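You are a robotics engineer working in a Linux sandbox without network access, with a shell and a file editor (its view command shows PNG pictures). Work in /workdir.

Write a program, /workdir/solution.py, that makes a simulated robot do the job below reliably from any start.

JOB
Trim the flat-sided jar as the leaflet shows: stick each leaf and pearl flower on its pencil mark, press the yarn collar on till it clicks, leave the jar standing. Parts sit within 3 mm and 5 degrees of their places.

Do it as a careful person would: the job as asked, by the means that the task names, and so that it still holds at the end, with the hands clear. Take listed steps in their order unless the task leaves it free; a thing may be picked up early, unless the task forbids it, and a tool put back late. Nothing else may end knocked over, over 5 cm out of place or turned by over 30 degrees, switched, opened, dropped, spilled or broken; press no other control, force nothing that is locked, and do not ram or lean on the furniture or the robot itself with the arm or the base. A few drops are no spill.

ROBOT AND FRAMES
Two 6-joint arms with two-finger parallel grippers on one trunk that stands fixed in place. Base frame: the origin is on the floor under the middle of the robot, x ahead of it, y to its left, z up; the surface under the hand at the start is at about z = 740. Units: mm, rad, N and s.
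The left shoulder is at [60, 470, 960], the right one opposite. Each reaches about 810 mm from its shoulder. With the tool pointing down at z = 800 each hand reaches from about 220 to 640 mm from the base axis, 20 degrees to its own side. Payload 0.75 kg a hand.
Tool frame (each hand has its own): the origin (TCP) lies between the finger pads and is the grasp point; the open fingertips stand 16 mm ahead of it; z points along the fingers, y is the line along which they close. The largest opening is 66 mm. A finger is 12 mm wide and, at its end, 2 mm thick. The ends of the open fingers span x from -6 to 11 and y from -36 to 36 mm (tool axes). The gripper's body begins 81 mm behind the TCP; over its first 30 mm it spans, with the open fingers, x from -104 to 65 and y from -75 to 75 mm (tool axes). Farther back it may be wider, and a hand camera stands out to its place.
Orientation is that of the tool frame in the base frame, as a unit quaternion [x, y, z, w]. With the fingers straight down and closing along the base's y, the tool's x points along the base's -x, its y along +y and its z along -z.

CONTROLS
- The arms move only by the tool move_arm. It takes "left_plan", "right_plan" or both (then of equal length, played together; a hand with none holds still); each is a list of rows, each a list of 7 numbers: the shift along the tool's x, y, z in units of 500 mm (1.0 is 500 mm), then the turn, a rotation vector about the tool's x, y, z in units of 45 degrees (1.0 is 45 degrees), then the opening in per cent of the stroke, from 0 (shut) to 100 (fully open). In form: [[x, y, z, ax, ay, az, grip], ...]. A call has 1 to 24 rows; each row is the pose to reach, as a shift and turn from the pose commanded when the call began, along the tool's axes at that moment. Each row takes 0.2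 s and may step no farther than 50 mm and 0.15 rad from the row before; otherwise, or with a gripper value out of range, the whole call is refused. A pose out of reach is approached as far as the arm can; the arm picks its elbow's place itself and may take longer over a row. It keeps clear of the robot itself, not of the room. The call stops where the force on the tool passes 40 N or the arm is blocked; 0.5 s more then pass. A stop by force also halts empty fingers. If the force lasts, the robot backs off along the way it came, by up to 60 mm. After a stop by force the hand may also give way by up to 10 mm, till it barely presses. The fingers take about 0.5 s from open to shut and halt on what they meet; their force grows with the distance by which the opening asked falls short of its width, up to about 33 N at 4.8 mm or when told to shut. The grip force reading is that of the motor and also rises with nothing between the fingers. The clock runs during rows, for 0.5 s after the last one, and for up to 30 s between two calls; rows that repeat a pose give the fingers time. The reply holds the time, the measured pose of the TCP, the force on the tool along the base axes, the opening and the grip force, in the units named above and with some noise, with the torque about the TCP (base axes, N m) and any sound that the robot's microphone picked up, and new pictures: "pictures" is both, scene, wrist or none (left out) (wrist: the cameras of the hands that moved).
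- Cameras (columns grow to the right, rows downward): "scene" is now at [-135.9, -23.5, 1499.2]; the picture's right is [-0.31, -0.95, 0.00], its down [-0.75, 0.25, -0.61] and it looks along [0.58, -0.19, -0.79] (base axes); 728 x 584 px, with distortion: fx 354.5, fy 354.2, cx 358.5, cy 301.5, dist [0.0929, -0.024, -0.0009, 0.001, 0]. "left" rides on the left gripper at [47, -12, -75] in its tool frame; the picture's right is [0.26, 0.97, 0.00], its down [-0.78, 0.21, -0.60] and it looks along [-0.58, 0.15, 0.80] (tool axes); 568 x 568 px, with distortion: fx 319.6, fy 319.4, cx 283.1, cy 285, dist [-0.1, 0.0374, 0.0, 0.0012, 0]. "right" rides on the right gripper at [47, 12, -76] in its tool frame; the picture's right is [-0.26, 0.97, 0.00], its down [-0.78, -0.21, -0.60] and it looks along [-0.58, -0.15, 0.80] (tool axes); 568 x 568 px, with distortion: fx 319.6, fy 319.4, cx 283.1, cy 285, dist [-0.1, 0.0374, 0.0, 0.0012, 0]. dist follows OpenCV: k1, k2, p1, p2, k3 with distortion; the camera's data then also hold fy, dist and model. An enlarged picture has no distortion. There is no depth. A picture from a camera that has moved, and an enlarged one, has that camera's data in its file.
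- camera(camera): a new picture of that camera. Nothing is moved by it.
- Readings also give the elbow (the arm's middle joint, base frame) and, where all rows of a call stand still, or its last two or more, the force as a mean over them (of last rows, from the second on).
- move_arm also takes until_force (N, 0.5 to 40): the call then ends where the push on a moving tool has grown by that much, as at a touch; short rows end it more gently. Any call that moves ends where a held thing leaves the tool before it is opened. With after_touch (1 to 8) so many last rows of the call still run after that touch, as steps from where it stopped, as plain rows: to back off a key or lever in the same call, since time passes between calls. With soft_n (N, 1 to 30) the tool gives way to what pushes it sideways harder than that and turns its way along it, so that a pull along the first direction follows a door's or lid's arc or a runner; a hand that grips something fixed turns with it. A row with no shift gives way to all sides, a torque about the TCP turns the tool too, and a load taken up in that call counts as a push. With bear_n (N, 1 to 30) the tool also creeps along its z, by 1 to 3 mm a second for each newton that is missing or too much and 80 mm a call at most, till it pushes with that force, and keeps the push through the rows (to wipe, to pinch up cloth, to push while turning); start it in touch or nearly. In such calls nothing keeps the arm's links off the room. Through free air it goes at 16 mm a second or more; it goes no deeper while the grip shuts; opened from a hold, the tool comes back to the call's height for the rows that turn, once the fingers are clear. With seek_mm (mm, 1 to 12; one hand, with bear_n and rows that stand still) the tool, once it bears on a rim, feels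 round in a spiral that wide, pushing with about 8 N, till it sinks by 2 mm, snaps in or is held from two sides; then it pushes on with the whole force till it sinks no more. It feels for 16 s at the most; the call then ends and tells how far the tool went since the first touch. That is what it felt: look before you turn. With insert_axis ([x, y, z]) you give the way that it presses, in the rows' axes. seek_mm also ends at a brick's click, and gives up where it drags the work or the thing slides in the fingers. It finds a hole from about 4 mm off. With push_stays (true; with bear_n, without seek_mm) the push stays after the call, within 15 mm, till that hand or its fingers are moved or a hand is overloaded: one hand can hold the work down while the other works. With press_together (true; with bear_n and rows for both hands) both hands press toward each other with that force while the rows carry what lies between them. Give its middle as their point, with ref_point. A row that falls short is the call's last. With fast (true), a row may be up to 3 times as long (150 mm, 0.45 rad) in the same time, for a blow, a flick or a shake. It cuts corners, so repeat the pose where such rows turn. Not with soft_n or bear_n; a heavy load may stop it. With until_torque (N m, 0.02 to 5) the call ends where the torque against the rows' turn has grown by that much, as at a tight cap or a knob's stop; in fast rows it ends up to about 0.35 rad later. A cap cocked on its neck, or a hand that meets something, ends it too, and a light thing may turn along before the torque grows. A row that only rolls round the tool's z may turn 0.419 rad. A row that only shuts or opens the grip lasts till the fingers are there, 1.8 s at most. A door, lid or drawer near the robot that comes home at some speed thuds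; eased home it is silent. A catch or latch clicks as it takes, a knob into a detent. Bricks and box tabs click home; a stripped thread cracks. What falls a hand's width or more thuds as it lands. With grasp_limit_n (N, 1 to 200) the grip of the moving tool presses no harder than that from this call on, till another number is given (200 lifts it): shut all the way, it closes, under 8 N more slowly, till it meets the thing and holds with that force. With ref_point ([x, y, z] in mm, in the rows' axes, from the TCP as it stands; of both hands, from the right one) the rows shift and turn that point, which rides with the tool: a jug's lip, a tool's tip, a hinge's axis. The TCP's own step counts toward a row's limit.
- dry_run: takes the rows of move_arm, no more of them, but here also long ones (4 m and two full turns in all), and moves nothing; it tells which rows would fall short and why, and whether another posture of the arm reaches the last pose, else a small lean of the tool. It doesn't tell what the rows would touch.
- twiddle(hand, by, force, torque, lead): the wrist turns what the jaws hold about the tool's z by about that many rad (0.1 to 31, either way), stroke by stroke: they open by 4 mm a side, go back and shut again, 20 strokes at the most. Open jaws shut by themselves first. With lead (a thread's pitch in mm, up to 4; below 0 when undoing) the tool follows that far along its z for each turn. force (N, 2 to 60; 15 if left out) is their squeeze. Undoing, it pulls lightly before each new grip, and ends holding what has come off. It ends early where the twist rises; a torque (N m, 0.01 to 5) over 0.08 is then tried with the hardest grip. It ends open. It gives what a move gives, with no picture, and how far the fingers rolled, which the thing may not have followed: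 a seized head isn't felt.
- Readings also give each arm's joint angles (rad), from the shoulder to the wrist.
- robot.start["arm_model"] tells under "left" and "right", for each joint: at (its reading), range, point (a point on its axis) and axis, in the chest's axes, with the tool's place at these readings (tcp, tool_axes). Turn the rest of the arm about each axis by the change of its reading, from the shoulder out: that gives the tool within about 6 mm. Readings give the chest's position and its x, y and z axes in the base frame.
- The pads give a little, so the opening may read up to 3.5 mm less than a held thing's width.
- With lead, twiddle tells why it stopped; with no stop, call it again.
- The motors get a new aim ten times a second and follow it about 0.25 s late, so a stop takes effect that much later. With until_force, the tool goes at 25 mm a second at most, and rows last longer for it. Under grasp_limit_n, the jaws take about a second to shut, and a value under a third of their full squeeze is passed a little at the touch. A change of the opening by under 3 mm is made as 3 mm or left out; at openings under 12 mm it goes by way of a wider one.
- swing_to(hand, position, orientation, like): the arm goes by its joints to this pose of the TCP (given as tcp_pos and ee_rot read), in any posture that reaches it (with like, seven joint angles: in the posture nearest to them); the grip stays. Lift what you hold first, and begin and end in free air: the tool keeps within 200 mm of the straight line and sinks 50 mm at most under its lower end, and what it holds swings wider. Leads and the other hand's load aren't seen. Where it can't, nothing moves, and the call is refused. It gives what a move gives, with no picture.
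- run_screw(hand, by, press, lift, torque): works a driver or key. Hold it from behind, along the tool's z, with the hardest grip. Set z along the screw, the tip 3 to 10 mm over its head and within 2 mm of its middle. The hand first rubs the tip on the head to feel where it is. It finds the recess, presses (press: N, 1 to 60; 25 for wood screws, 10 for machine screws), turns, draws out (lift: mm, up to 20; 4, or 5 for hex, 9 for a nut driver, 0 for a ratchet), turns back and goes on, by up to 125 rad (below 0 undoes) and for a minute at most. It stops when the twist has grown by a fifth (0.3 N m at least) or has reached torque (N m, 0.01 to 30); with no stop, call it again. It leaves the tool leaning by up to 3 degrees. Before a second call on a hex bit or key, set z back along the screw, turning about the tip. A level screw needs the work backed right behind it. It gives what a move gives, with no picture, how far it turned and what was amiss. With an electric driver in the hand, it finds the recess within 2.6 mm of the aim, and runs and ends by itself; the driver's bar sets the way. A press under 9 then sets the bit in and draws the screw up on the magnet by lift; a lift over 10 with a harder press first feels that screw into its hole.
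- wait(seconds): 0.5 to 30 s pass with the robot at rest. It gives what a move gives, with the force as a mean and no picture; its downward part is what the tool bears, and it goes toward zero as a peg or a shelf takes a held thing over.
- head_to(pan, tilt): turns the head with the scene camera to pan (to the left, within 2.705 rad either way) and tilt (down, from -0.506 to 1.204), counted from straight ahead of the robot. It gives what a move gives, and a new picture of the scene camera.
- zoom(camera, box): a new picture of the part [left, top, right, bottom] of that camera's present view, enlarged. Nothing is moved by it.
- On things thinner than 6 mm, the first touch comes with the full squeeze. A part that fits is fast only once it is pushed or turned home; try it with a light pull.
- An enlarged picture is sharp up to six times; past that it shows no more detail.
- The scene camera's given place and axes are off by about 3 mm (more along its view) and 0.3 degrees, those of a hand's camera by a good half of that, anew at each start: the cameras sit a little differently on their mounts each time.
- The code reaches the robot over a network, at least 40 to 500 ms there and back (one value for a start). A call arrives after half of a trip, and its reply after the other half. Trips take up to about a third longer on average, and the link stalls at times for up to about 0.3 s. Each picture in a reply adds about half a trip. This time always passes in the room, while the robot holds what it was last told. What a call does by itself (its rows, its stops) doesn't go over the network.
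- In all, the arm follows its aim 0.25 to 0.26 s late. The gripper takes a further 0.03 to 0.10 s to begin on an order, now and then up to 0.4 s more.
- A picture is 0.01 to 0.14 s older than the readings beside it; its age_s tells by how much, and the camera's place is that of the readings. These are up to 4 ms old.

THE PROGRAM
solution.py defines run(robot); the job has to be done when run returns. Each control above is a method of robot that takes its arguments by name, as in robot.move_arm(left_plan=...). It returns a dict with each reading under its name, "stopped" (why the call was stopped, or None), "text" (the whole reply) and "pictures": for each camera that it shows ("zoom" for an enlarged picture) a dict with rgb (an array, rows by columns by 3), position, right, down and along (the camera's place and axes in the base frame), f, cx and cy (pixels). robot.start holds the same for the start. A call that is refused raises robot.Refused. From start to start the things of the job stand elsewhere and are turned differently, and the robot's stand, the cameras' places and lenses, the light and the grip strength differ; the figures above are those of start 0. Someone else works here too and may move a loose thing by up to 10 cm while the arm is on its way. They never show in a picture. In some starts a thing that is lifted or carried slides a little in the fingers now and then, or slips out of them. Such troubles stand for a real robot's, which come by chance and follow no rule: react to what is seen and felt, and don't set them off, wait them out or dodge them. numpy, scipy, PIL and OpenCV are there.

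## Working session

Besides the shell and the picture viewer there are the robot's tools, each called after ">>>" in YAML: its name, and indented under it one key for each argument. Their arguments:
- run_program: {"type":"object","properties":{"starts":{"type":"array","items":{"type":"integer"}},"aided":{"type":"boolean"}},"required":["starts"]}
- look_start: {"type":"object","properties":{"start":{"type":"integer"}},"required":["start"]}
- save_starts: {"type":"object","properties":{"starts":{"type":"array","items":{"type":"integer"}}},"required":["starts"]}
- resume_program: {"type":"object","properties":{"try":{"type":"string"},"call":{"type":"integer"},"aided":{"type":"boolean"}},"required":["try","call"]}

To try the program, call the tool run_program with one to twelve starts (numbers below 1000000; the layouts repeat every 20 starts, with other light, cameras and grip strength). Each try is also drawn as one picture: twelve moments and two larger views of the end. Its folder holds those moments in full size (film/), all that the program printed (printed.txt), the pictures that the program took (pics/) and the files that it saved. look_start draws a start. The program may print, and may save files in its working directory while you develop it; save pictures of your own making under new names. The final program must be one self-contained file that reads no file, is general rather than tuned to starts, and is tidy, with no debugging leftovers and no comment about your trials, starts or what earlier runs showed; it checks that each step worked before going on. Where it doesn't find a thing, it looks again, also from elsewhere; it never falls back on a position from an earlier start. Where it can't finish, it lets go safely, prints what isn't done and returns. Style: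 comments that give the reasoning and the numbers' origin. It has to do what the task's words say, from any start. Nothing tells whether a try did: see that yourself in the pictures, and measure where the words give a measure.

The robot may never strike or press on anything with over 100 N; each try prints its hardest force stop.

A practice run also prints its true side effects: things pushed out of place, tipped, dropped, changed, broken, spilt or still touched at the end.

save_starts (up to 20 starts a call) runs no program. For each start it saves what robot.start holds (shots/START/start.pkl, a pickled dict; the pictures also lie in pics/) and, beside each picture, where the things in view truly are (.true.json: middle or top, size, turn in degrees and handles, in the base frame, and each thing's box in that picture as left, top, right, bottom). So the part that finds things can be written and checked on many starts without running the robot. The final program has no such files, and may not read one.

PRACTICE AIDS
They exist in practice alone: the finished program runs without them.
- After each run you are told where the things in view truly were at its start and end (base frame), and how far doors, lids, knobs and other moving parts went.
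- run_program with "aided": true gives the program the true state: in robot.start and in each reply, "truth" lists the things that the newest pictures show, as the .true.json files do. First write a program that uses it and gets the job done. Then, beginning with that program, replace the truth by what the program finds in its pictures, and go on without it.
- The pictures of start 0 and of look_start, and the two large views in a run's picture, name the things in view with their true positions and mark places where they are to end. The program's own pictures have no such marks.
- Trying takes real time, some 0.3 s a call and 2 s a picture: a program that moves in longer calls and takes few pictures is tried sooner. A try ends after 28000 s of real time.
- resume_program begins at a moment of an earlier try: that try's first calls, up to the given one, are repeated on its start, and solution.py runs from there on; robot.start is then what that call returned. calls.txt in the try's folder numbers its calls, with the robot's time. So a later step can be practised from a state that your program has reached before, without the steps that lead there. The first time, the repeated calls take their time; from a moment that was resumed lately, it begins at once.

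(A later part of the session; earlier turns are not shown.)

>>> run_program:
  starts: [0]

```text
start 0: the program crashed; ended at 0 s after 0 calls; force stops 0; side effects: none; picture: runs/018_start0/film.png
truly, at the start (base frame, mm): flat-sided jar middle [455.0, -100.0, 804.0], turned -90.0 degrees; glitter leaf middle [326.0, 132.0, 772.0], turned -92.0 degrees; glitter leaf middle [391.0, 130.0, 772.0], turned -92.0 degrees; glitter leaf middle [456.0, 128.0, 772.0], turned -92.0 degrees; large pearl flower middle [409.0, -325.0, 773.0], turned -80.0 degrees; large pearl flower middle [423.0, -399.0, 773.0], turned -63.0 degrees; large pearl flower middle [483.0, -312.0, 773.0], turned -46.0 degrees; large pearl flower middle [497.0, -386.0, 773.0], turned -29.0 degrees; yarn collar middle [468.0, 189.0, 766.0], turned -77.0 degrees; leaf board middle [392.0, 165.0, 755.0], turned -92.0 degrees; jar leaflet middle [710.0, 5.0, 873.0], turned -78.0 degrees; flower board middle [462.0, -362.0, 755.0], turned -80.0 degrees
truly, at the end (base frame, mm): flat-sided jar middle [455.0, -100.0, 804.0], turned -90.0 degrees; glitter leaf middle [326.0, 132.0, 772.0], turned -92.0 degrees; glitter leaf middle [391.0, 130.0, 772.0], turned -92.0 degrees; glitter leaf middle [456.0, 128.0, 772.0], turned -92.0 degrees; large pearl flower middle [409.0, -325.0, 773.0], turned -80.0 degrees; large pearl flower middle [423.0, -399.0, 773.0], turned -63.0 degrees; large pearl flower middle [483.0, -312.0, 773.0], turned -46.0 degrees; large pearl flower middle [497.0, -386.0, 773.0], turned -29.0 degrees; yarn collar middle [468.0, 189.0, 766.0], turned -77.0 degrees; leaf board middle [392.0, 165.0, 755.0], turned -92.0 degrees; jar leaflet middle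 [710.0, 5.0, 873.0], turned -78.0 degrees; flower board middle [462.0, -362.0, 755.0], turned -80.0 degrees
Traceback (most recent call last):
  File "solution.py", line 1660, in run
    Job(Rec(robot)).work()
    ~~~^^^^^^^^^^^^
  File "solution.py", line 1170, in __init__
    self.arms = self.left, self.right = Arm(robot, 'left'), Arm(robot, 'right')
                                        ~~~^^^^^^^^^^^^^^^
  File "solution.py", line 576, in __init__
    self.read(start)
    ~~~~~~~~~^^^^^^^
  File "solution.py", line 637, in read
    self.heard += str(reply.get('heard') or '')
    ^^^^^^^^^^
AttributeError: 'Arm' object has no attribute 'heard'. Did you mean: 'read'?
```

```bash
cd /workdir; D=$(ls -d runs/*|tail -1); echo $D; cut -c1-170 $D/dbg.txt | head -90
```

```text
runs/018_start0
```

```bash
cd /workdir; cat mk.sh; wc -l src/* solution.py
```

```text
#!/bin/bash
cd /workdir; cat src/[a-w]_*.py src/dev.py src/$1.py > solution.py; python3 -m pyflakes solution.py 2>/dev/null | head; python3 -c "import ast;ast.parse(open('solution.py').read())"
    76 src/a_geom.py
   147 src/b_pic.py
   119 src/c_shapes.py
   192 src/c_sight.py
   343 src/d_arm.py
    49 src/dev.py
   182 src/e_plan.py
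   101 src/f_scene.py
   449 src/g_job.py
    48 src/x1.py
   101 src/x2.py
   117 src/x3.py
   119 src/x4.py
    26 src/x5.py
     2 src/x6.py
  1660 solution.py
  3731 total
```

```bash
cd /workdir; cat src/a_geom.py src/b_pic.py src/c_shapes.py
```

```text
import cv2
import numpy as np
from scipy.ndimage import gaussian_filter1d
from scipy.optimize import least_squares
from scipy.spatial import ConvexHull
from scipy.spatial.transform import Rotation

TABLE = 740.0
DOWN = np.diag([-1.0, 1.0, -1.0])


def skew(v):
    return np.array([[0, -v[2], v[1]], [v[2], 0, -v[0]], [-v[1], v[0], 0]])


def turn(w):
    return cv2.Rodrigues(np.asarray(w, float))[0]


def rotvec(R):
    return Rotation.from_matrix(R).as_rotvec()


def rot_x(deg):
    return turn([np.radians(deg), 0, 0])


def rot_y(deg):
    return turn([0, np.radians(deg), 0])


def rot_z(deg):
    return turn([0, 0, np.radians(deg)])


def pose(R=np.eye(3), p=(0, 0, 0)):
    T = np.eye(4)
    T[:3, :3], T[:3, 3] = R, p
    return T


def shift(x, y, z):
    return pose(p=(x, y, z))


def inv(T):
    return pose(T[:3, :3].T, -T[:3, :3].T @ T[:3, 3])


def apply(T, points):
    return np.asarray(points, float) @ T[:3, :3].T + T[:3, 3]


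def gap(A, B):
    """Shift and rotation vector that lead from pose A to pose B, in base axes."""
    return np.r_[B[:3, 3] - A[:3, 3], rotvec(B[:3, :3] @ A[:3, :3].T)]


def between(A, B, f):
    d = gap(A, B) * f
    return pose(turn(d[3:]) @ A[:3, :3], A[:3, 3] + d[:3])


def heading(T):
    """Direction of a frame's x axis seen from above, in degrees."""
    return np.degrees(np.arctan2(T[1, 0], T[0, 0]))


def wrap(deg, period=360):
    return (deg + period / 2) % period - period / 2


def norm(v):
    return float(np.linalg.norm(v))


class Picture:
    """A picture with its lens and the camera's pose in the base frame."""

    def __init__(self, data, cast=0.0):
        self.rgb = np.asarray(data['rgb'])
        self.f = np.array([data['f'], data.get('fy', data['f'])])
        self.c = np.array([data['cx'], data['cy']])
        self.dist = np.array(data.get('dist', np.zeros(5)), float)
        axes = np.array([data['right'], data['down'], data['along']]).T
        self.T = pose(Rotation.from_matrix(axes).as_matrix(), data['position'])
        self.size = np.array(self.rgb.shape[1::-1])
        self.clear = np.ones(self.rgb.shape[:2], np.float32)
        self.cast, self.blurred = cast, {}

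    def pixels(self, points):
        """Pixels of points given in the camera's frame (OpenCV lens model)."""
        x, y = np.moveaxis(points[..., :2] / np.maximum(points[..., 2:], 1), -1, 0)
        k1, k2, p1, p2, k3 = self.dist
        r = np.minimum(x * x + y * y, 3)
        g = 1 + r * (k1 + r * (k2 + r * k3))
        bent = [x * g + 2 * p1 * x * y + p2 * (r + 2 * x * x), y * g + p1 * (r + 2 * y * y) + 2 * p2 * x * y]
        return np.stack(bent, -1) * self.f + self.c

    def project(self, points):
        return self.pixels(apply(inv(self.T), points))

    def inside(self, uv, margin=2):
        return ((uv > margin) & (uv < self.size - 1 - margin)).all(-1)

    def shows(self, uv):
        return self.inside(uv, 0) & (sample(self.clear, uv) > 0.5)

    def hide(self, points):
        cv2.fillConvexPoly(self.clear, cv2.convexHull(self.project(points).astype(np.int32)), 0)

    def grain(self, point):
        """The size of a pixel at this point, in mm."""
        return norm(point - self.T[:3, 3]) / self.f[0]

    def tints(self, point, blur):
        """Blueness, greenness and lightness as logarithms, so that the light's strength drops out of differences."""
        key = round(2 * np.log2(max(blur / self.grain(point), 0.5)))
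        if key not in self.blurred:
            r, g, b = cv2.split(np.log(self.rgb.astype(np.float32) + 8))
            self.blurred[key] = cv2.GaussianBlur(cv2.merge([b - r - self.cast, 2 * g - r - b, (r + g + b) / 3]), (0, 0), 2 ** (key / 2))
        return self.blurred[key]

    def grey_cast(self):
        """The blueness that this camera and light give to grey things, such as the table and the leaflet."""
        r, _, b = np.log(self.rgb.reshape(-1, 3).T + 8.0)
        grey = (abs(b - r) < 0.3) & (r > np.median(r))
        return float(np.median((b - r)[grey])) if grey.any() else 0.0

    def box(self, points, margin):
        """The box to enlarge so that it holds the points; no smaller than the sixth up to which it is sharp."""
        points = np.reshape(points, (-1, 3))
        uv = self.project(points)
        half = np.ptp(uv, axis=0) / 2 + margin * self.f / norm(points.mean(0) - self.T[:3, 3])
        half = (self.size - 2) * np.clip((half / self.size).max(), 1 / 12, 1 / 2)
        middle = np.clip((uv.min(0) + uv.max(0)) / 2, half, self.size - 1 - half)
        return [int(b) for b in (*(middle - half), *(middle + half))]


def sample(image, uv):
    uv = uv.astype(np.float32)
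    return cv2.remap(image, uv[..., 0], uv[..., 1], cv2.INTER_LINEAR, borderMode=cv2.BORDER_REPLICATE)


def on_plane(C, rays):
    """Where rays (camera frame) meet the plane z = 0 of the frame C, in that frame."""
    back = inv(C)
    d = rays @ back[:3, :3].T
    return back[:3, 3] - d * (back[2, 3] / d[..., 2:])


FINGER_EDGES = [((0, -0.05, 16), (1, 0, 0), (0, 7.5), (0, -1, 0)),
                ((-1.06, -0.1, 16), (-0.357, 0.101, -1), (2, 22), (-1, -1, 0)),
                ((8.74, 2.11, 16), (0.205, 0.442, -1), (1.5, 10), (1, 0, 0))]


def finger_outline(picture, mount, opening):
    """Pixels on the fingertips' outline and its outward normals there."""
    rows = []
    for side in (-1, 1):
        for start, way, span, out in FINGER_EDGES:
            for t in np.linspace(*span, 8):
                p = np.add(start, np.multiply(way, t)) + [0, opening / 2, 0]
                rows.append(np.array([p, p + np.multiply(way, 0.1), p + np.multiply(out, 0.1)]) * [1, side, 1])
    uv, along, outward = np.moveaxis(picture.pixels(apply(inv(mount), np.array(rows))), 1, 0)
    normal = (along - uv)[:, ::-1] * [1, -1]
    normal /= np.linalg.norm(normal, axis=1)[:, None]
    return uv, normal * np.sign(((outward - uv) * normal).sum(1))[:, None]


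def between_fingers(picture, mount, opening):
    """A mask of the part of a hand's picture that its fingers leave free, with 0.4 mm to spare."""
    clear = np.ones(picture.rgb.shape[:2], np.uint8)
    (far, far_way), (near, near_way) = [np.array(edge[:2]) for edge in FINGER_EDGES[1:]]
    corners = np.array([far + [-0.7, -0.3, 0.4], near + [0.3, -2.5, 0.4], near + 22 * near_way + [0.4, -0.4, 0],
                        near + 70 * near_way, (0, 100, -50), (-25, 100, -50), far + 70 * far_way - [0.5, 0, 0]])
    for side in (-1, 1):
        points = apply(inv(mount), (corners + [0, opening / 2, 0]) * [1, side, 1])
        uv = points[:, :2] / np.maximum(points[:, 2:], 5) * picture.f + picture.c
        cv2.fillConvexPoly(clear, cv2.convexHull(uv.astype(np.int32)), 0)
    return clear.astype(np.float32)


def fit_mount(views, mount):
    """The camera's true pose on the gripper, from (picture, opening) views of the dark fingertips."""
    images = [cv2.GaussianBlur(np.log(p.rgb.astype(np.float32).sum(2) + 20), (0, 0), 0.8) for p, _ in views]
    spread = np.r_[2, 2, 6, 0.004, 0.004, 0.004]

    def moved(x):
        return mount @ pose(turn(x[3:]), x[:3])

    def darkness(x):
        total = 0
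        for (picture, opening), image in zip(views, images):
            uv, normal = finger_outline(picture, moved(x), opening)
            sides = sample(image, uv[:, None] + np.array([-4, 4])[:, None] * normal[:, None])
            total += np.clip(sides[:, 1] - sides[:, 0], 0, 0.4).mean()
        return total

    grid = [np.r_[a, b, c, 0, 0, 0] for a in np.arange(-4.5, 5, 1.5) for b in np.arange(-4.5, 5, 1.5)
            for c in np.arange(-12, 13, 3)]
    x = max(grid, key=darkness)
    for reach in (12, 6, 3):
        found = []
        for (picture, opening), image in zip(views, images):
            uv, normal = finger_outline(picture, moved(x), opening)
            t = np.arange(-reach - 1, reach + 1.01, 0.1)
            level = sample(np.exp(image), uv[:, None] + t[:, None] * normal[:, None])
            rise = level[:, 20:] - level[:, :-20]
            seen = (rise.max(1) > 0.15 * level[:, 0]) & picture.inside(uv, reach + 2)
            found.append((uv + t[rise.argmax(1) + 10, None] * normal, seen))

        def misses(x):
            out = []
            for (picture, opening), (edge, seen) in zip(views, found):
                uv, normal = finger_outline(picture, moved(x), opening)
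                out.append(((edge - uv) * normal).sum(1)[seen])
            return np.concatenate(out)

        x = least_squares(lambda x: np.r_[misses(x) / 0.5, x / spread], x, x_scale=spread, loss='soft_l1').x
    return moved(x), (abs(misses(x)) < 1).sum() / (48 * len(views))


BLUE, NAVY, PALE, WOOD, LINE = range(5)
MARKS = [pose(rot_z(angle), (u, v, 0)) for u, v, angle in [(-19.5, 79, 112), (0, 82, 90), (19.5, 79, 68), (-16.5, 43, 90),
                                                           (16.5, 43, 90), (-16.5, 18, 90), (16.5, 18, 90)]]
NECK = np.array([0, 121.0, -25])


def ring(radius, z, n=24):
    t = np.arange(n) * 2 * np.pi / n
    return np.c_[radius * np.cos(t), radius * np.sin(t), np.full(n, z)]


def rounded(half_x, half_y, radius, z):
    t = np.radians((np.arange(4)[:, None] * 90 + np.linspace(0, 90, 5)).ravel())
    corner = np.repeat([(1, 1), (-1, 1), (-1, -1), (1, -1)], 5, axis=0) * [half_x - radius, half_y - radius]
    return np.c_[corner + radius * np.c_[np.cos(t), np.sin(t)], np.full(20, z)]


def lens(half_length, half_width, z):
    """A leaf shape of two arcs, long along x."""
    r = (half_length ** 2 + half_width ** 2) / (2 * half_width)
    t = np.linspace(-1, 1, 13)[:-1] * np.arcsin(half_length / r)
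    arc = np.c_[-r * np.sin(t), r * np.cos(t) - r + half_width, np.full(12, z)]
    return np.vstack([arc, arc * [-1, -1, 1]])


def along(loop, n, kind, spread, on_face=False):
    """n edge points on a closed line that has the thing on its left: rows of point, direction, kind and error in mm."""
    sides = np.roll(loop, -1, 0) - loop
    lengths = np.linalg.norm(sides, axis=1) + 1e-9
    ends = np.cumsum(lengths)
    s = (np.arange(n) + 0.5) / n * ends[-1]
    i = np.searchsorted(ends, s)
    ways = sides[i] / lengths[i, None]
    return np.c_[loop[i] + ways * (s - ends[i] + lengths[i])[:, None], ways, np.tile([kind, spread, on_face], (n, 1))]


def flatten(points, eye):
    """The points as an eye sees them, in a picture whose axes turn the same way as x and y do from above."""
    z = eye - points.mean(0)
    x = np.cross([0.3, 0.5, 0.1], z)
    axes = np.array([x, np.cross(z, x), z])
    seen = (points - eye) @ (axes / np.linalg.norm(axes, axis=1)[:, None]).T
    return (-1000 * seen[:, :2] / seen[:, 2:]).astype(np.float32)


def silhouette(cloud, eye):
    return cloud[cv2.convexHull(flatten(cloud, eye), returnPoints=False)[:, 0]]


class Shape:
    """A convex thing: its points, the colour inside its outline, and the size in mm of a step in searching for it."""

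    def __init__(self, cloud, kind, cell, spread, period=180):
        self.cloud, self.kind, self.cell, self.spread, self.period = cloud, kind, cell, spread, period
        self.middle = (cloud.min(0) + cloud.max(0)) / 2
        self.radius = np.linalg.norm(cloud - self.middle, axis=1).max()

    def edges(self, eye):
        return along(silhouette(self.cloud, eye), 48, self.kind, self.spread)


class Collar(Shape):
    def __init__(self):
        super().__init__(np.vstack([ring(25.2, -7), ring(25.2, 7), ring(24, 8), ring(24, -8)]), BLUE, 1.0, 0.3, 30)

    def edges(self, eye):
        """The outline, and that of the hole as far as one can see through it."""
        rims = [ring(21.3, z * np.sign(eye[2])) for z in (6.5, -6.5)]
        found = [super().edges(eye)]
        for rim, other in (rims, rims[::-1]):
            rows = along(rim[::-1] if eye[2] > 0 else rim, 28, BLUE, 0.4)
            flat = flatten(np.vstack([other, rows[:, :3]]), eye)
            found.append(rows[[cv2.pointPolygonTest(flat[:24], tuple(p), False) > 0 for p in flat[24:].tolist()]])
        return np.vstack(found)


class Jar(Shape):
    UPRIGHT = pose(rot_x(-90), (0, 0, -25))

    def __init__(self):
        levels = [(0, 2.5), (2.5, 0), (58, 0), (105, 0), (111, 5)]
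        super().__init__(apply(self.UPRIGHT, np.vstack([rounded(38 - i, 25 - i, 9.5 - i, v) for v, i in levels])),
                         BLUE, 1.6, 0.6)
        self.stuck = {}

    def edges(self, eye):
        """The outline, the near side of the border between blue and white, and the marks that are still bare."""
        outline = along(silhouette(self.cloud, eye), 72, BLUE, self.spread)
        outline[outline[:, 1] > 58, 6] = PALE
        border = along(apply(self.UPRIGHT, rounded(38, 25, 9.5, 58))[::-1], 60, BLUE, 0.5)
        sight = eye - border[:, :3]
        facing = (np.cross([0, 1, 0], border[:, 3:6]) * sight).sum(1) / np.linalg.norm(sight, axis=1)
        found = [outline, border[facing > 0.2]]
        if eye[2] > 0.3 * norm(eye - self.middle):
            for k, (mark, part) in enumerate(zip(MARKS, PARTS)):
                if k in self.stuck:
                    found.append(along(silhouette(apply(self.stuck[k], part.cloud), eye), 16, part.kind, 0.4, True))
                else:
                    line = lens(12.6, 4.73, 0) if part is LEAF else ring(5.7, 0)
                    found.append(along(apply(mark, line), 24, LINE, 0.12, True))
        return np.vstack(found)


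LEAF = Shape(lens(14, 5.5, 4), NAVY, 0.6, 0.25)
FLOWER = Shape(np.vstack([ring(7.6, 0), ring(7.6, 1), ring(6.6, 4), ring(4.5, 5.6)]), PALE, 0.6, 0.3, 72)
BOARD = Shape(np.vstack([rounded(100, 120, 8, z) for z in (0, 18)]), WOOD, 5.0, 1.0)
COLLAR = Collar()
PARTS = [LEAF] * 3 + [FLOWER] * 4


def standing(x, y, yaw):
    R = rot_z(yaw) @ rot_x(90)
    return pose(R, np.array([x, y, TABLE]) + 25 * R[:, 2])


def lying(x, y, yaw):
    return pose(rot_z(yaw), (x, y, TABLE + 50))
```

```bash
cd /workdir; cat src/c_sight.py src/d_arm.py
```

```text
def ramp(x, low, high):
    return np.clip((x - low) / (high - low), 0, 1)


def likeness(kind, tints):
    blue, green, light = np.moveaxis(tints, -1, 0)
    if kind == BLUE:
        return ramp(blue, 0.1, 0.3)
    if kind == NAVY:
        return ramp(blue, 0.1, 0.35) * ramp(green - 0.25 * blue, 0.15, 0.0)
    if kind == WOOD:
        return ramp(blue, -0.2, -0.35) * ramp(green, 0.5, 0.3)
    return ramp(abs(blue), 0.4, 0.25) * ramp(green, -0.25, -0.12) * ramp(light, 3.9, 4.2)


def contrast(kind, inner, outer):
    """How strongly two sides differ where the inner one has the thing's colour. Shadows count less than hues."""
    return np.sqrt((inner - outer) ** 2 @ np.float32([1, 0.5, 0.4])) * likeness(kind, inner)


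def edges_in(picture, shape, T):
    """A shape's edge points in the base frame, their outward normals across the line of sight, kinds and errors."""
    eye = picture.T[:3, 3]
    rows = shape.edges(apply(inv(T), eye))
    points = apply(T, rows[:, :3])
    normals = np.cross(rows[:, 3:6] @ T[:3, :3].T, eye - points)
    return points, normals / np.linalg.norm(normals, axis=1)[:, None], rows[:, 6], rows[:, 7], rows[:, 8] > 0


def search(picture, shape, guesses, reach):
    """Slides each guessed pose level over the picture by up to `reach`: the best (score, pose) at each good place."""
    middle = apply(guesses[0], shape.middle)
    plane = inv(picture.T) @ shift(*middle)
    cell, m = shape.cell, int(reach / shape.cell)
    outlines = []
    for T in guesses:
        points, normals, kinds, _, _ = edges_in(picture, shape, T)
        a, b = (on_plane(plane, apply(inv(picture.T), p))[:, :2] for p in (points, points + 0.1 * normals))
        ways = np.round(np.arctan2(*(b - a).T[::-1]) * 8 / np.pi) % 16
        outlines.append(np.round(np.c_[a / cell, ways, kinds]).astype(int)[kinds != LINE])
    n = m + min(max(abs(o[:, :2]).max() for o in outlines), 150) + 2
    X, Y = np.meshgrid(*[np.arange(-n, n + 1.0)] * 2)
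    uv = picture.project(middle + np.dstack([X, Y, 0 * X]) * cell)
    flat, clear = sample(picture.tints(middle, 0.5 * cell), uv), picture.shows(uv).astype(np.float32)
    maps = {}
    for way, kind in {tuple(row) for o in outlines for row in o[:, 2:]}:
        step = 1.6 * np.array([np.cos(way * np.pi / 8), np.sin(way * np.pi / 8)])
        inner, outer = (sample(flat, np.dstack([X, Y]) + n + side * step) for side in (-1, 1))
        strength = contrast(kind, inner, outer)
        maps[way, kind] = np.where(clear, strength / (strength + 0.3), 0.15)
    scores = np.array([sum(maps[way, kind][n + y - m:n + y + m + 1, n + x - m:n + x + m + 1]
                           for x, y, way, kind in o if max(abs(x), abs(y)) <= n - m) / len(o) + np.zeros((2 * m + 1,) * 2)
                       for o in outlines])
    best, apart = scores.max(0), 2 * int(0.5 * shape.radius / cell) + 1
    peaks = np.argwhere((best == cv2.dilate(best, np.ones((apart, apart)))) & (best > 0.2))
    return sorted(((best[y, x], shift((x - m) * cell, (y - m) * cell, 0) @ guesses[scores[:, y, x].argmax()])
                   for y, x in peaks), key=lambda found: -found[0])


def measure(picture, shape, T, width):
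    """Looks `width` mm to both sides of each edge point for the true edge, or pencil line, in the picture."""
    points, normals, kinds, spreads, face = edges_in(picture, shape, T)
    offsets, found, visible = np.zeros(len(points)), np.zeros(len(points), bool), np.zeros(len(points), bool)
    for kind, fine in set(zip(kinds, face)):
        if fine and width > 4.5:
            continue
        rows = np.flatnonzero((kinds == kind) & (face == fine))
        side = max(0.7 if fine else 0.35 * width, 0.4, 1.5 * picture.grain(T[:3, 3]))
        t = np.linspace(-1, 1, 41) * (min(width, 2.5) if fine else width)
        uv = [picture.project(points[rows, None] + (t + s)[:, None] * normals[rows, None]) for s in (-side, 0, side)]
        inner, on, outer = (sample(picture.tints(T[:3, 3], 0.15 if kind == LINE else 0.4 * side), u) for u in uv)
        if kind == LINE:
            strength = np.minimum(inner, outer)[..., 2] - on[..., 2]
        else:
            strength = contrast(kind, inner, outer)
        shown = picture.shows(uv[0]) & picture.shows(uv[2])
        strength = gaussian_filter1d(strength * shown, 1.5, axis=1)
        j = (strength * (1 - 0.3 * (t / t[-1]) ** 2)).argmax(1)
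        top = strength[np.arange(len(rows)), j, None]
        weights = np.maximum(strength - 0.6 * top, 0) * (abs(t - t[j, None]) < 1.2 * side) + 1e-9
        offsets[rows] = weights @ t / weights.sum(1)
        visible[rows] = shown[:, 14:27].all(1)
        found[rows] = visible[rows] & (top[:, 0] > (0.05 if kind == LINE else 0.1)) & (j > 0) & (j < 40)
    return points, normals, kinds, spreads, face, offsets, found, visible


def petal_turn(picture, T):
    """By how many degrees a flower's pearls are turned from its x axis: they are lighter than the gaps between."""
    points = np.array([ring(r, 4, 60) for r in (3.5, 4.5, 5.5)])
    uv = picture.project(apply(T, points))
    light, shown = sample(picture.tints(T[:3, 3], 0.3), uv)[..., 2], picture.shows(uv)
    light = (light - gaussian_filter1d(light, 5, mode='wrap')) * shown
    wave = (light * np.exp(5j * np.arctan2(points[..., 1], points[..., 0]))).sum() / max(shown.sum(), 1)
    return np.degrees(np.angle(wave)) / 5, abs(wave)


class Fit:
    """The pose near a guess at which a shape's edges lie on those in the pictures.

    `spread` says how far the guess may be off: a shift of the shape's middle and a turn about it, in base axes.
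    """

    def __init__(self, pictures, shape, guess, spread, widths=(4, 2.5, 1.5, 1, 0.7)):
        self.shape, self.T = shape, guess
        spread, swell = np.r_[spread, 0.5 * shape.spread], 0.0
        for width in shape.cell * np.array(widths):
            points, normals, kinds, errors, face, offsets, found, visible = (
                np.concatenate(part) for part in zip(*[measure(p, shape, self.T, width) for p in pictures]))
            before, middle = self.T, apply(self.T, shape.middle)
            H = np.c_[normals, np.cross(points - middle, normals), kinds != LINE]
            gone = np.r_[gap(guess @ shift(*shape.middle), before @ shift(*shape.middle)), 0]
            errors = np.maximum(errors, np.where(face, 0.35, 0.25) * (width - shape.cell))
            x = np.r_[np.zeros(6), swell]
            for scale in (6, 4, 3, 2, 2, 2):
                weights = found / errors ** 2 / (1 + ((offsets - H @ x) / (scale * errors)) ** 2) ** 2 / 3
                information, pull = H.T @ (weights[:, None] * H), H.T @ (weights * offsets)
                x = np.linalg.solve(information + np.diag(spread ** -2), pull - gone / spread ** 2)
            swell = x[6]
            self.T = shift(*x[:3]) @ about(before, middle, turn(x[3:6]))
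        hits = found & (abs(offsets - H @ x) < 2 * errors + 0.1)
        self.share, self.face = (hits[rows].sum() / max(visible[rows].sum(), 20) for rows in (~face, face))
        self.face_shown = visible[face].sum() >= 20
        self.swell = swell
        loose = np.r_[50, 50, 50, 0.5, 0.5, 0.5, spread[6]] ** -2
        self.covariance = np.linalg.inv(information + np.diag(loose))[:6, :6]
        self.pearls = 1.0
        if shape is FLOWER:
            angle, self.pearls = petal_turn(pictures[-1], self.T)
            self.T = self.T @ pose(rot_z(angle))
            self.covariance[5] = self.covariance[:, 5] = 0
            self.covariance[5, 5] = 0.08 ** 2

    @property
    def good(self):
        if self.face_shown:
            return self.face > 0.55 and self.share > 0.45
        return self.share > 0.7 and self.pearls > 0.015


def about(T, point, R):
    """The pose T turned by R about a point."""
    return shift(*point) @ pose(R) @ shift(*-point) @ T


def spun(T, shape, angles):
    return [about(T, apply(T, shape.middle), rot_z(angle)) for angle in angles]


def unsure(picture, shape, guesses):
    """More guesses, for a camera that may be rolled by 8 degrees and 15 mm nearer or farther than it is thought."""
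    middle = apply(guesses[0], shape.middle)
    ray = (middle - picture.T[:3, 3]) / norm(middle - picture.T[:3, 3])
    return [shift(*ray * depth) @ about(T, middle, turn(ray * np.radians(roll)))
            for T in guesses for depth in (0, -13, 13) for roll in (0, -4, 4, -8, 8)]


def scan(picture, shape, guesses, middle, half, tile):
    """Searches a rectangle tile by tile, since a thing's outline changes with the direction it is seen from."""
    found = []
    xs, ys = (m + (np.arange(n) - (n - 1) / 2) * 2 * h / n
              for m, h in zip(middle, half) for n in [int(np.ceil(2 * h / tile))])
    for x in xs:
        for y in ys:
            there = [shift(*np.r_[(x, y) - apply(T, shape.middle)[:2], 0]) @ T for T in guesses]
            if picture.inside(picture.project(apply(there[0], shape.middle)), -tile / 2 / picture.grain(there[0][:3, 3])):
                found += search(picture, shape, there, 0.55 * tile)
    distinct = []
    for score, T in sorted(found, key=lambda found: -found[0]):
        if all(norm(apply(T, shape.middle) - apply(other, shape.middle)) > 0.7 * shape.radius for _, other in distinct):
            distinct.append((score, T))
    return distinct


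def recognise(picture, shape, expected, spread, reach):
    """The fit of a shape that is within about `spread` (shift and turn) and at most `reach` of a pose; or None."""
    loose = 2 * spread + [2, 2, 0, 0, 0, 0.1]
    big = isinstance(shape, Jar)
    if big and reach < 20:
        fit = Fit([picture], shape, expected, loose)
        if fit.good:
            return fit
    angles = np.arange(-90, 90, 7.5)
    guesses = spun(expected, shape, [0] if shape is FLOWER else angles[abs(angles) < 8 + 170 * spread[5]])
    if big and norm(spread[3:5]) > 0.025:
        guesses = unsure(picture, shape, [expected])
    for _, T in search(picture, shape, guesses, reach)[:3]:
        fit = Fit([picture], shape, T, loose, (6, 4, 2.5, 1.5, 1, 0.7) if big else (4, 2.5, 1.5, 1, 0.7))
        if fit.good:
            return fit
    return None


JOINTS = [0, 1, 3, 4, 5, 6]
LAG = np.array([[-4.5, -27, -12, -4, -6, -4], [4.5, -5, 4, 4, 4, 4]]) * 1e-3
RUN_IN = np.array([-12, -25, -15, -15, 15, -15]) * 1e-3
GIVE = np.array([0, 1 / 265, 1 / 227, 0, 0, 0])


class Trouble(Exception):
    """A step didn't work out."""


class Rest:
    """A spell in which a thing lies still: the first idea of its middle's pose, and how unsure its x, y, z (mm) and
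    heading (rad) are."""

    def __init__(self, prior, spread):
        self.prior, self.spread = prior, np.array(spread, float)


class Thing:
    def __init__(self, shape, T, spread):
        self.shape = shape
        self.put(T, spread)

    def put(self, T, spread):
        self.T, self.rest = T, Rest(T @ shift(*self.shape.middle), spread)


class Arm:
    def __init__(self, robot, name):
        self.robot, self.name = robot, name
        start = robot.start
        model = start['arm_model'][name]
        chest = np.array([0, 0, start['chest position'][2]])
        self.zero = np.array(model['at'])[JOINTS]
        self.limits = np.array(model['range'])[JOINTS]
        self.axes = np.array(model['axis'])[JOINTS]
        self.axes /= np.linalg.norm(self.axes, axis=1)[:, None]
        self.points = np.array(model['point'])[JOINTS] + chest
        self.home = pose(Rotation.from_matrix(np.array(model['tool_axes']).T).as_matrix(), model['tcp'] + chest)
        self.offsets = np.zeros(6)
        self.bias = np.array([3, -9, 3, 4, -4, 3]) * 1e-3
        self.read(start)
        self.aim, self.in_step = self.q + LAG.mean(0), False
        self.grip = 100.0
        self.lens = Picture(start['pictures'][name])
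        self.cast = self.lens.grey_cast()
        self.mount = self.given_mount = inv(self.fk(self.q)[0]) @ self.lens.T
        self.tilt = np.zeros(3)
        self.rests, self.sights, self.covariance = {}, [], None
        self.held, self.heard, self.parked = None, '', False

    def fk(self, q):
        R, t = np.eye(3), np.zeros(3)
        axes, points = np.empty((6, 3)), np.empty((6, 3))
        for i, (axis, point) in enumerate(zip(self.axes, self.points)):
            axes[i], points[i] = R @ axis, R @ point + t
            R = R @ turn(axis * (q[i] - self.zero[i]))
            t = points[i] - R @ point
        T = pose(R, t) @ self.home
        return T, np.vstack([np.cross(axes, T[:3, 3] - points).T, axes.T])

    def ik(self, T, q):
        """Joint readings near q at which the tool truly is at T, or None."""
        q = q + self.offsets
        weight = np.r_[1, 1, 1, 300, 300, 300]
        for _ in range(40):
            now, J = self.fk(q)
            e, J = gap(now, T) * weight, J * weight[:, None]
            if abs(e).max() < 0.01:
                q = q - self.offsets
                return q if (q > self.limits[:, 0] + 0.03).all() and (q < self.limits[:, 1] - 0.03).all() else None
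            step = np.linalg.solve(J.T @ J + np.eye(6), J.T @ e)
            q = q + step * min(1, 0.4 / max(abs(step).max(), 1e-9))
        return None

    def posture(self, T):
        """The joints for the pose T with the elbow up and the wrist bent down, or None."""
        d = T[:3, 3] - 200 * T[:3, 2] - self.points[1]
        reach = norm(d)
        if reach > 598:
            return None
        bend = np.arccos(reach / 606)
        mirror = self.axes[0, 2]
        q = np.array([mirror * np.arctan2(d[1], d[0]), 1.385 - bend - np.arcsin(d[2] / reach), 2 * bend + 0.195, 0, 0, 0])
        wrist = Rotation.from_matrix(self.fk(q)[0][:3, :3].T @ T[:3, :3])
        q[3:] = wrist.as_euler('ZYZ') * [mirror, 1, mirror]
        q = self.ik(T, q)
        return q if q is not None and q[4] > 0.3 else None

    def agree(self, q, said):
        """The joints near q that put the tool at the pose that was read: it has more digits than they have."""
        T, J = self.fk(q)
        weight = np.r_[10, 10, 10, 1500, 1500, 1500]
        return q + np.linalg.lstsq(np.vstack([J * weight[:, None], 1000 * np.eye(6)]),
                                   np.r_[gap(T, said) * weight, np.zeros(6)], rcond=None)[0]

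    def read(self, reply):
        self.reply = reply
        said = pose(Rotation.from_quat(reply[self.name + '_ee_rot']).as_matrix(), reply[self.name + '_tcp_pos'])
        self.q = self.agree(np.array(reply[self.name + '_joint angles'])[JOINTS], said)
        self.opening = reply[self.name + '_grip_width']
        self.force = np.array(reply[self.name + '_ft_force'])
        self.heard += str(reply.get('heard') or '')

    @property
    def tool(self):
        return self.fk(self.q + self.offsets)[0]

    def camera_at(self, q):
        return self.fk(q + self.offsets)[0] @ self.mount @ pose(turn(self.tilt))

    def look(self, box=None):
        if box is None:
            picture = Picture(self.robot.camera(camera=self.name)['pictures'][self.name], self.cast)
        else:
            picture = Picture(self.robot.zoom(camera=self.name, box=box)['pictures']['zoom'], self.cast)
        self.q = picture.q = self.agree(self.q, picture.T @ inv(self.given_mount))
        picture.T = self.camera_at(self.q)
        picture.clear = between_fingers(picture, self.mount, self.opening)
        return picture

    def look_at(self, points, margin):
        """An enlarged picture that holds the points with so many mm around them."""
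        self.lens.T = self.camera_at(self.q)
        return self.look(self.lens.box(points, margin))

    def send(self, aims, **options):
        """Moves through joint aims. Rows count from the last command, so that is what is kept track of."""
        path = [self.aim]
        for aim in aims:
            step = gap(self.fk(path[-1])[0], self.fk(aim)[0])
            n = int(max(norm(step[:3]) / 45, norm(step[3:]) / 0.135)) + 1
            path += list(np.linspace(path[-1], aim, n + 1)[1:])
        for first in range(1, len(path), 24):
            back, rows = inv(self.fk(self.aim)[0]), []
            for self.aim in path[first:first + 24]:
                step = back @ self.fk(self.aim)[0]
                rows.append([*map(float, np.r_[step[:3, 3] / 500, rotvec(step[:3, :3]) / (np.pi / 4)]), self.grip])
            self.read(self.robot.move_arm(**{self.name + '_plan': rows}, **options))
            if self.reply['stopped']:
                self.aim, self.in_step = self.q + LAG.mean(0), False
                raise Trouble(f"the {self.name} arm was stopped: {self.reply['stopped']}")

    def solve(self, poses, q):
        qs = [q]
        for T in poses:
            q = self.ik(T, q)
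            if q is None:
                return None
            qs.append(q)
        return np.array(qs)

    def postures(self, poses):
        """The joints for these poses, or None unless the tool can go through them without the wrist unwinding."""
        qs = []
        for T in poses:
            q = self.posture(T)
            if q is None or (abs(q[[3, 5]]) > 2.85).any() or (qs and abs(q - qs[-1]).max() > 1.3):
                return None
            qs.append(q)
        return np.array(qs)

    def bearing(self, q, force):
        """How far the aims must lie beyond q for the tool to push down with this force (below 0: to bear a load)."""
        return -force * self.fk(q)[1][2] / 1000 * GIVE

    def follow(self, qs, load=0.0):
        if qs is None:
            raise Trouble(f"the way leads out of the {self.name} arm's reach")
        lag, aims = np.clip(self.aim - self.q, *LAG), []
        for step, q in zip(np.diff(qs, axis=0), qs[1:]):
            lag = np.where(step > 4e-4, LAG[1], np.where(step < -4e-4, LAG[0], lag))
            aims.append(q + lag + self.bearing(q, -load))
        self.send(aims)

    def move(self, T, step=20, load=0.0):
        """In a straight line to T."""
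        start = self.tool
        d = gap(start, T)
        n = int(max(norm(d[:3]) / step, norm(d[3:]) / 0.09)) + 1
        self.follow(self.solve([between(start, T, (i + 1) / n) for i in range(n)], self.q), load)

    def travel(self, T, over):
        """Through free air to T: up to the height `over`, across and down. The wrist turns by its joints."""
        goal = self.posture(T)
        if goal is None:
            raise Trouble(f"a pose is out of the {self.name} arm's reach")
        a, b = self.tool[:3, 3], T[:3, 3]
        if norm(a[:2] - b[:2]) < 25:
            over = 0
        corners = np.array([[*a, 0], [*a[:2], max(a[2], over), 0], [*b[:2], max(b[2], over), 1], [*b, 1]])
        qs = [self.q]
        for first, last in zip(corners, corners[1:]):
            n = int(np.ceil(max(norm((last - first)[:3]) / 35, (last - first)[3] * abs(goal - self.q).max() / 0.1)))
            for point in np.linspace(first, last, n + 1)[1:]:
                seed = self.q + (goal - self.q) * point[3]
                q = self.ik(pose(self.fk(seed + self.offsets)[0][:3, :3], point[:3]), seed)
                qs.append(seed if q is None else q)
        self.parked = False
        self.follow(np.array(qs))
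        if not self.in_step:
            self.swing(T)

    def approach(self, T, within=1.0, tries=4, learn=True):
        """Comes down on T so that every joint arrives from the same side, again while the readings miss it."""
        q = self.ik(T, self.q)
        if q is None:
            raise Trouble(f"a pose is out of the {self.name} arm's reach")
        for attempt in range(tries):
            aim = q + self.bias
            before = aim + RUN_IN - 0.7 * (LAG[1] - LAG[0]) * (RUN_IN < 0)
            self.send([before, before, aim + 0.6 * RUN_IN, aim + 0.25 * RUN_IN, aim])
            miss = gap(T, self.tool)
            dbg('   approach', miss[:3], np.degrees(miss[3:]), np.round(self.bias * 1e3, 1))
            if learn:
                self.bias += 0.6 * np.clip(q - self.q, -0.008, 0.008)
            if max(norm(miss[:2]), abs(miss[2])) < within * (1 + 0.2 * attempt):
                break
        return miss

    def push(self, force, rows):
        """Presses straight down from where the tool rests, eases off again, and tells how hard it pressed."""
        aim, more = self.aim.copy(), self.bearing(self.q, force)
        self.send([aim + more / 2] + [aim + more] * rows)
        pressed, T = self.force[2], self.tool
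        self.send([aim + more / 2, aim])
        return pressed, T

    def swing(self, T):
        q = self.posture(T)
        T = self.fk(q)[0]
        self.read(self.robot.swing_to(hand=self.name, position=T[:3, 3].tolist(),
                                      orientation=Rotation.from_matrix(T[:3, :3]).as_quat().tolist(),
                                      like=np.insert(q, 2, 0).tolist()))
        self.aim, self.in_step = q, True

    def jaws(self, opening, force=200):
        self.grip = float(np.clip(opening / 0.655, 0, 100))
        self.send([self.aim] * 2, grasp_limit_n=force)

    def outward(self, point):
        """The direction from the shoulder to the point, in degrees."""
        return np.degrees(np.arctan2(*(point - self.points[1])[1::-1]))

    def view(self, point, distance, lean, side=0, roll=0):
        """The tool's pose from which the camera sees the point just over the fingertips."""
        R = rot_z(self.outward(point) + side) @ rot_y(-lean) @ rot_z(roll) @ DOWN
        return pose(R, point - R @ [47 - 0.25 * distance, 0, distance - 75])

    def park(self):
        if not self.parked:
            self.travel(pose(DOWN, [300, np.sign(self.points[1, 1]) * 470, 1000]), 930)
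            self.parked = True

    def find_mount(self):
        views = []
        for opening in (20, 66):
            self.jaws(opening)
            views.append((self.look([134, 70, 434, 370]), self.opening))
        mount, share = fit_mount(views, self.given_mount)
        dbg('mount', (inv(self.given_mount) @ mount)[:3, 3], share)
        if share > 0.6:
            self.mount = mount
        return share > 0.6

    def landmark(self, rest):
        x = self.rests[rest]
        return pose(turn([0, 0, x[3]]) @ rest.prior[:3, :3], rest.prior[:3, 3] + x[:3])

    def sensitivity(self, rest, q, point):
        """How a sight of a landmark at this point changes with all the unknowns, and the covariance of the play."""
        tool, J = self.fk(q + self.offsets)
        camera = self.camera_at(q)
        H = np.zeros((6, 9 + 4 * len(self.rests)))
        H[:, :6] = np.vstack([J[:3] - skew(point - tool[:3, 3]) @ J[3:], J[3:]])
        H[:, 6:9] = np.vstack([-skew(point - camera[:3, 3]) @ camera[:3, :3], camera[:3, :3]])
        H[[0, 1, 2, 5], 9 + 4 * list(self.rests).index(rest) + np.arange(4)] = -1
        return H, H[:, :6] @ H[:, :6].T * 1e-6 + np.diag([0.04] * 3 + [1e-6] * 3)

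    def calibrate(self):
        spread = np.concatenate([[0.03] * 6, [0.006] * 3, *[rest.spread for rest in self.rests]])
        for first in (True, False, False):
            x = np.concatenate([self.offsets, self.tilt, *self.rests.values()])
            rows, misses = [np.diag(1 / spread)], [x / spread]
            for rest, q, relative, covariance in self.sights:
                seen = self.camera_at(q) @ relative
                H, play = self.sensitivity(rest, q, seen[:3, 3])
                whiten = np.linalg.inv(np.linalg.cholesky(covariance + play))
                miss = whiten @ gap(self.landmark(rest), seen)
                trust = 1 if first else 1 / np.sqrt(1 + miss @ miss / 30)
                rows.append(trust * whiten @ H)
                misses.append(trust * miss)
            A = np.vstack(rows)
            self.covariance = np.linalg.inv(A.T @ A)
            x = x - self.covariance @ A.T @ np.concatenate(misses)
            self.offsets, self.tilt = x[:6], x[6:9]
            self.rests = dict(zip(self.rests, x[9:].reshape(-1, 4)))

    def expect(self, thing, q):
        """The pose of the thing's middle as it should be met in the posture q, and the covariance of that."""
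        if thing.rest not in self.rests:
            self.rests[thing.rest] = np.zeros(4)
            self.calibrate()
        middle = self.landmark(thing.rest)
        H, play = self.sensitivity(thing.rest, q, middle[:3, 3])
        return middle, H @ self.covariance @ H.T + play

    def doubt(self, thing, T):
        """By about how many mm the tool would miss the thing when sent to T."""
        q = self.posture(T)
        return np.sqrt(np.trace(self.expect(thing, self.q if q is None else q)[1][:3, :3]))

    def see(self, thing, picture=None):
        """Looks for the thing near where it should be; if it is there, its pose and the calibration are brought up
        to date."""
        shape, centre = thing.shape, shift(*thing.shape.middle)
        middle, doubt = self.expect(thing, self.q)
        spread = np.sqrt(np.diag(doubt))
        expected, reach = middle @ inv(centre), min(3 * norm(spread[:3]) + 6, 50)
        picture = picture or self.look_at(apply(expected, shape.cloud), 0.6 * reach)
        fit = recognise(picture, shape, expected, spread, reach)
        if fit is None:
            dbg('  see', shape.kind, 'NOT FOUND', self.robot.n, expected[:3, 3], spread[:3])
            return None
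        miss = gap(middle, fit.T @ centre)
        surprise = miss @ np.linalg.solve(doubt + fit.covariance, miss)
        dbg('  see', shape.kind, self.robot.n, 'miss', miss * [1, 1, 1, 57, 57, 57], 'sd', spread[:3], f'chi {surprise:.0f} share {fit.share:.2f} face {fit.face:.2f} swell {fit.swell:.2f} pearls {fit.pearls:.2f}')
        if norm(miss[3:5]) > 0.07 + 4 * norm(spread[3:5]):
            return None
        if surprise > 35:
            moved = shift(*miss[:2], 0) @ about(expected, middle[:3, 3], turn([0, 0, miss[5]]))
            thing.put(moved, (15, 15, thing.rest.spread[2], 0.3))
            self.expect(thing, self.q)
        relative = inv(picture.T) @ fit.T @ centre
        self.sights.append((thing.rest, picture.q, relative, fit.covariance))
        self.calibrate()
        picture.T, middle = self.camera_at(picture.q), self.landmark(thing.rest)
        play = self.sensitivity(thing.rest, picture.q, middle[:3, 3])[1]
        local = play @ np.linalg.solve(play + fit.covariance, gap(middle, picture.T @ relative))
        thing.T = pose(turn([0, 0, local[5]]) @ middle[:3, :3], middle[:3, 3] + local[:3]) @ inv(centre)
        return fit
```

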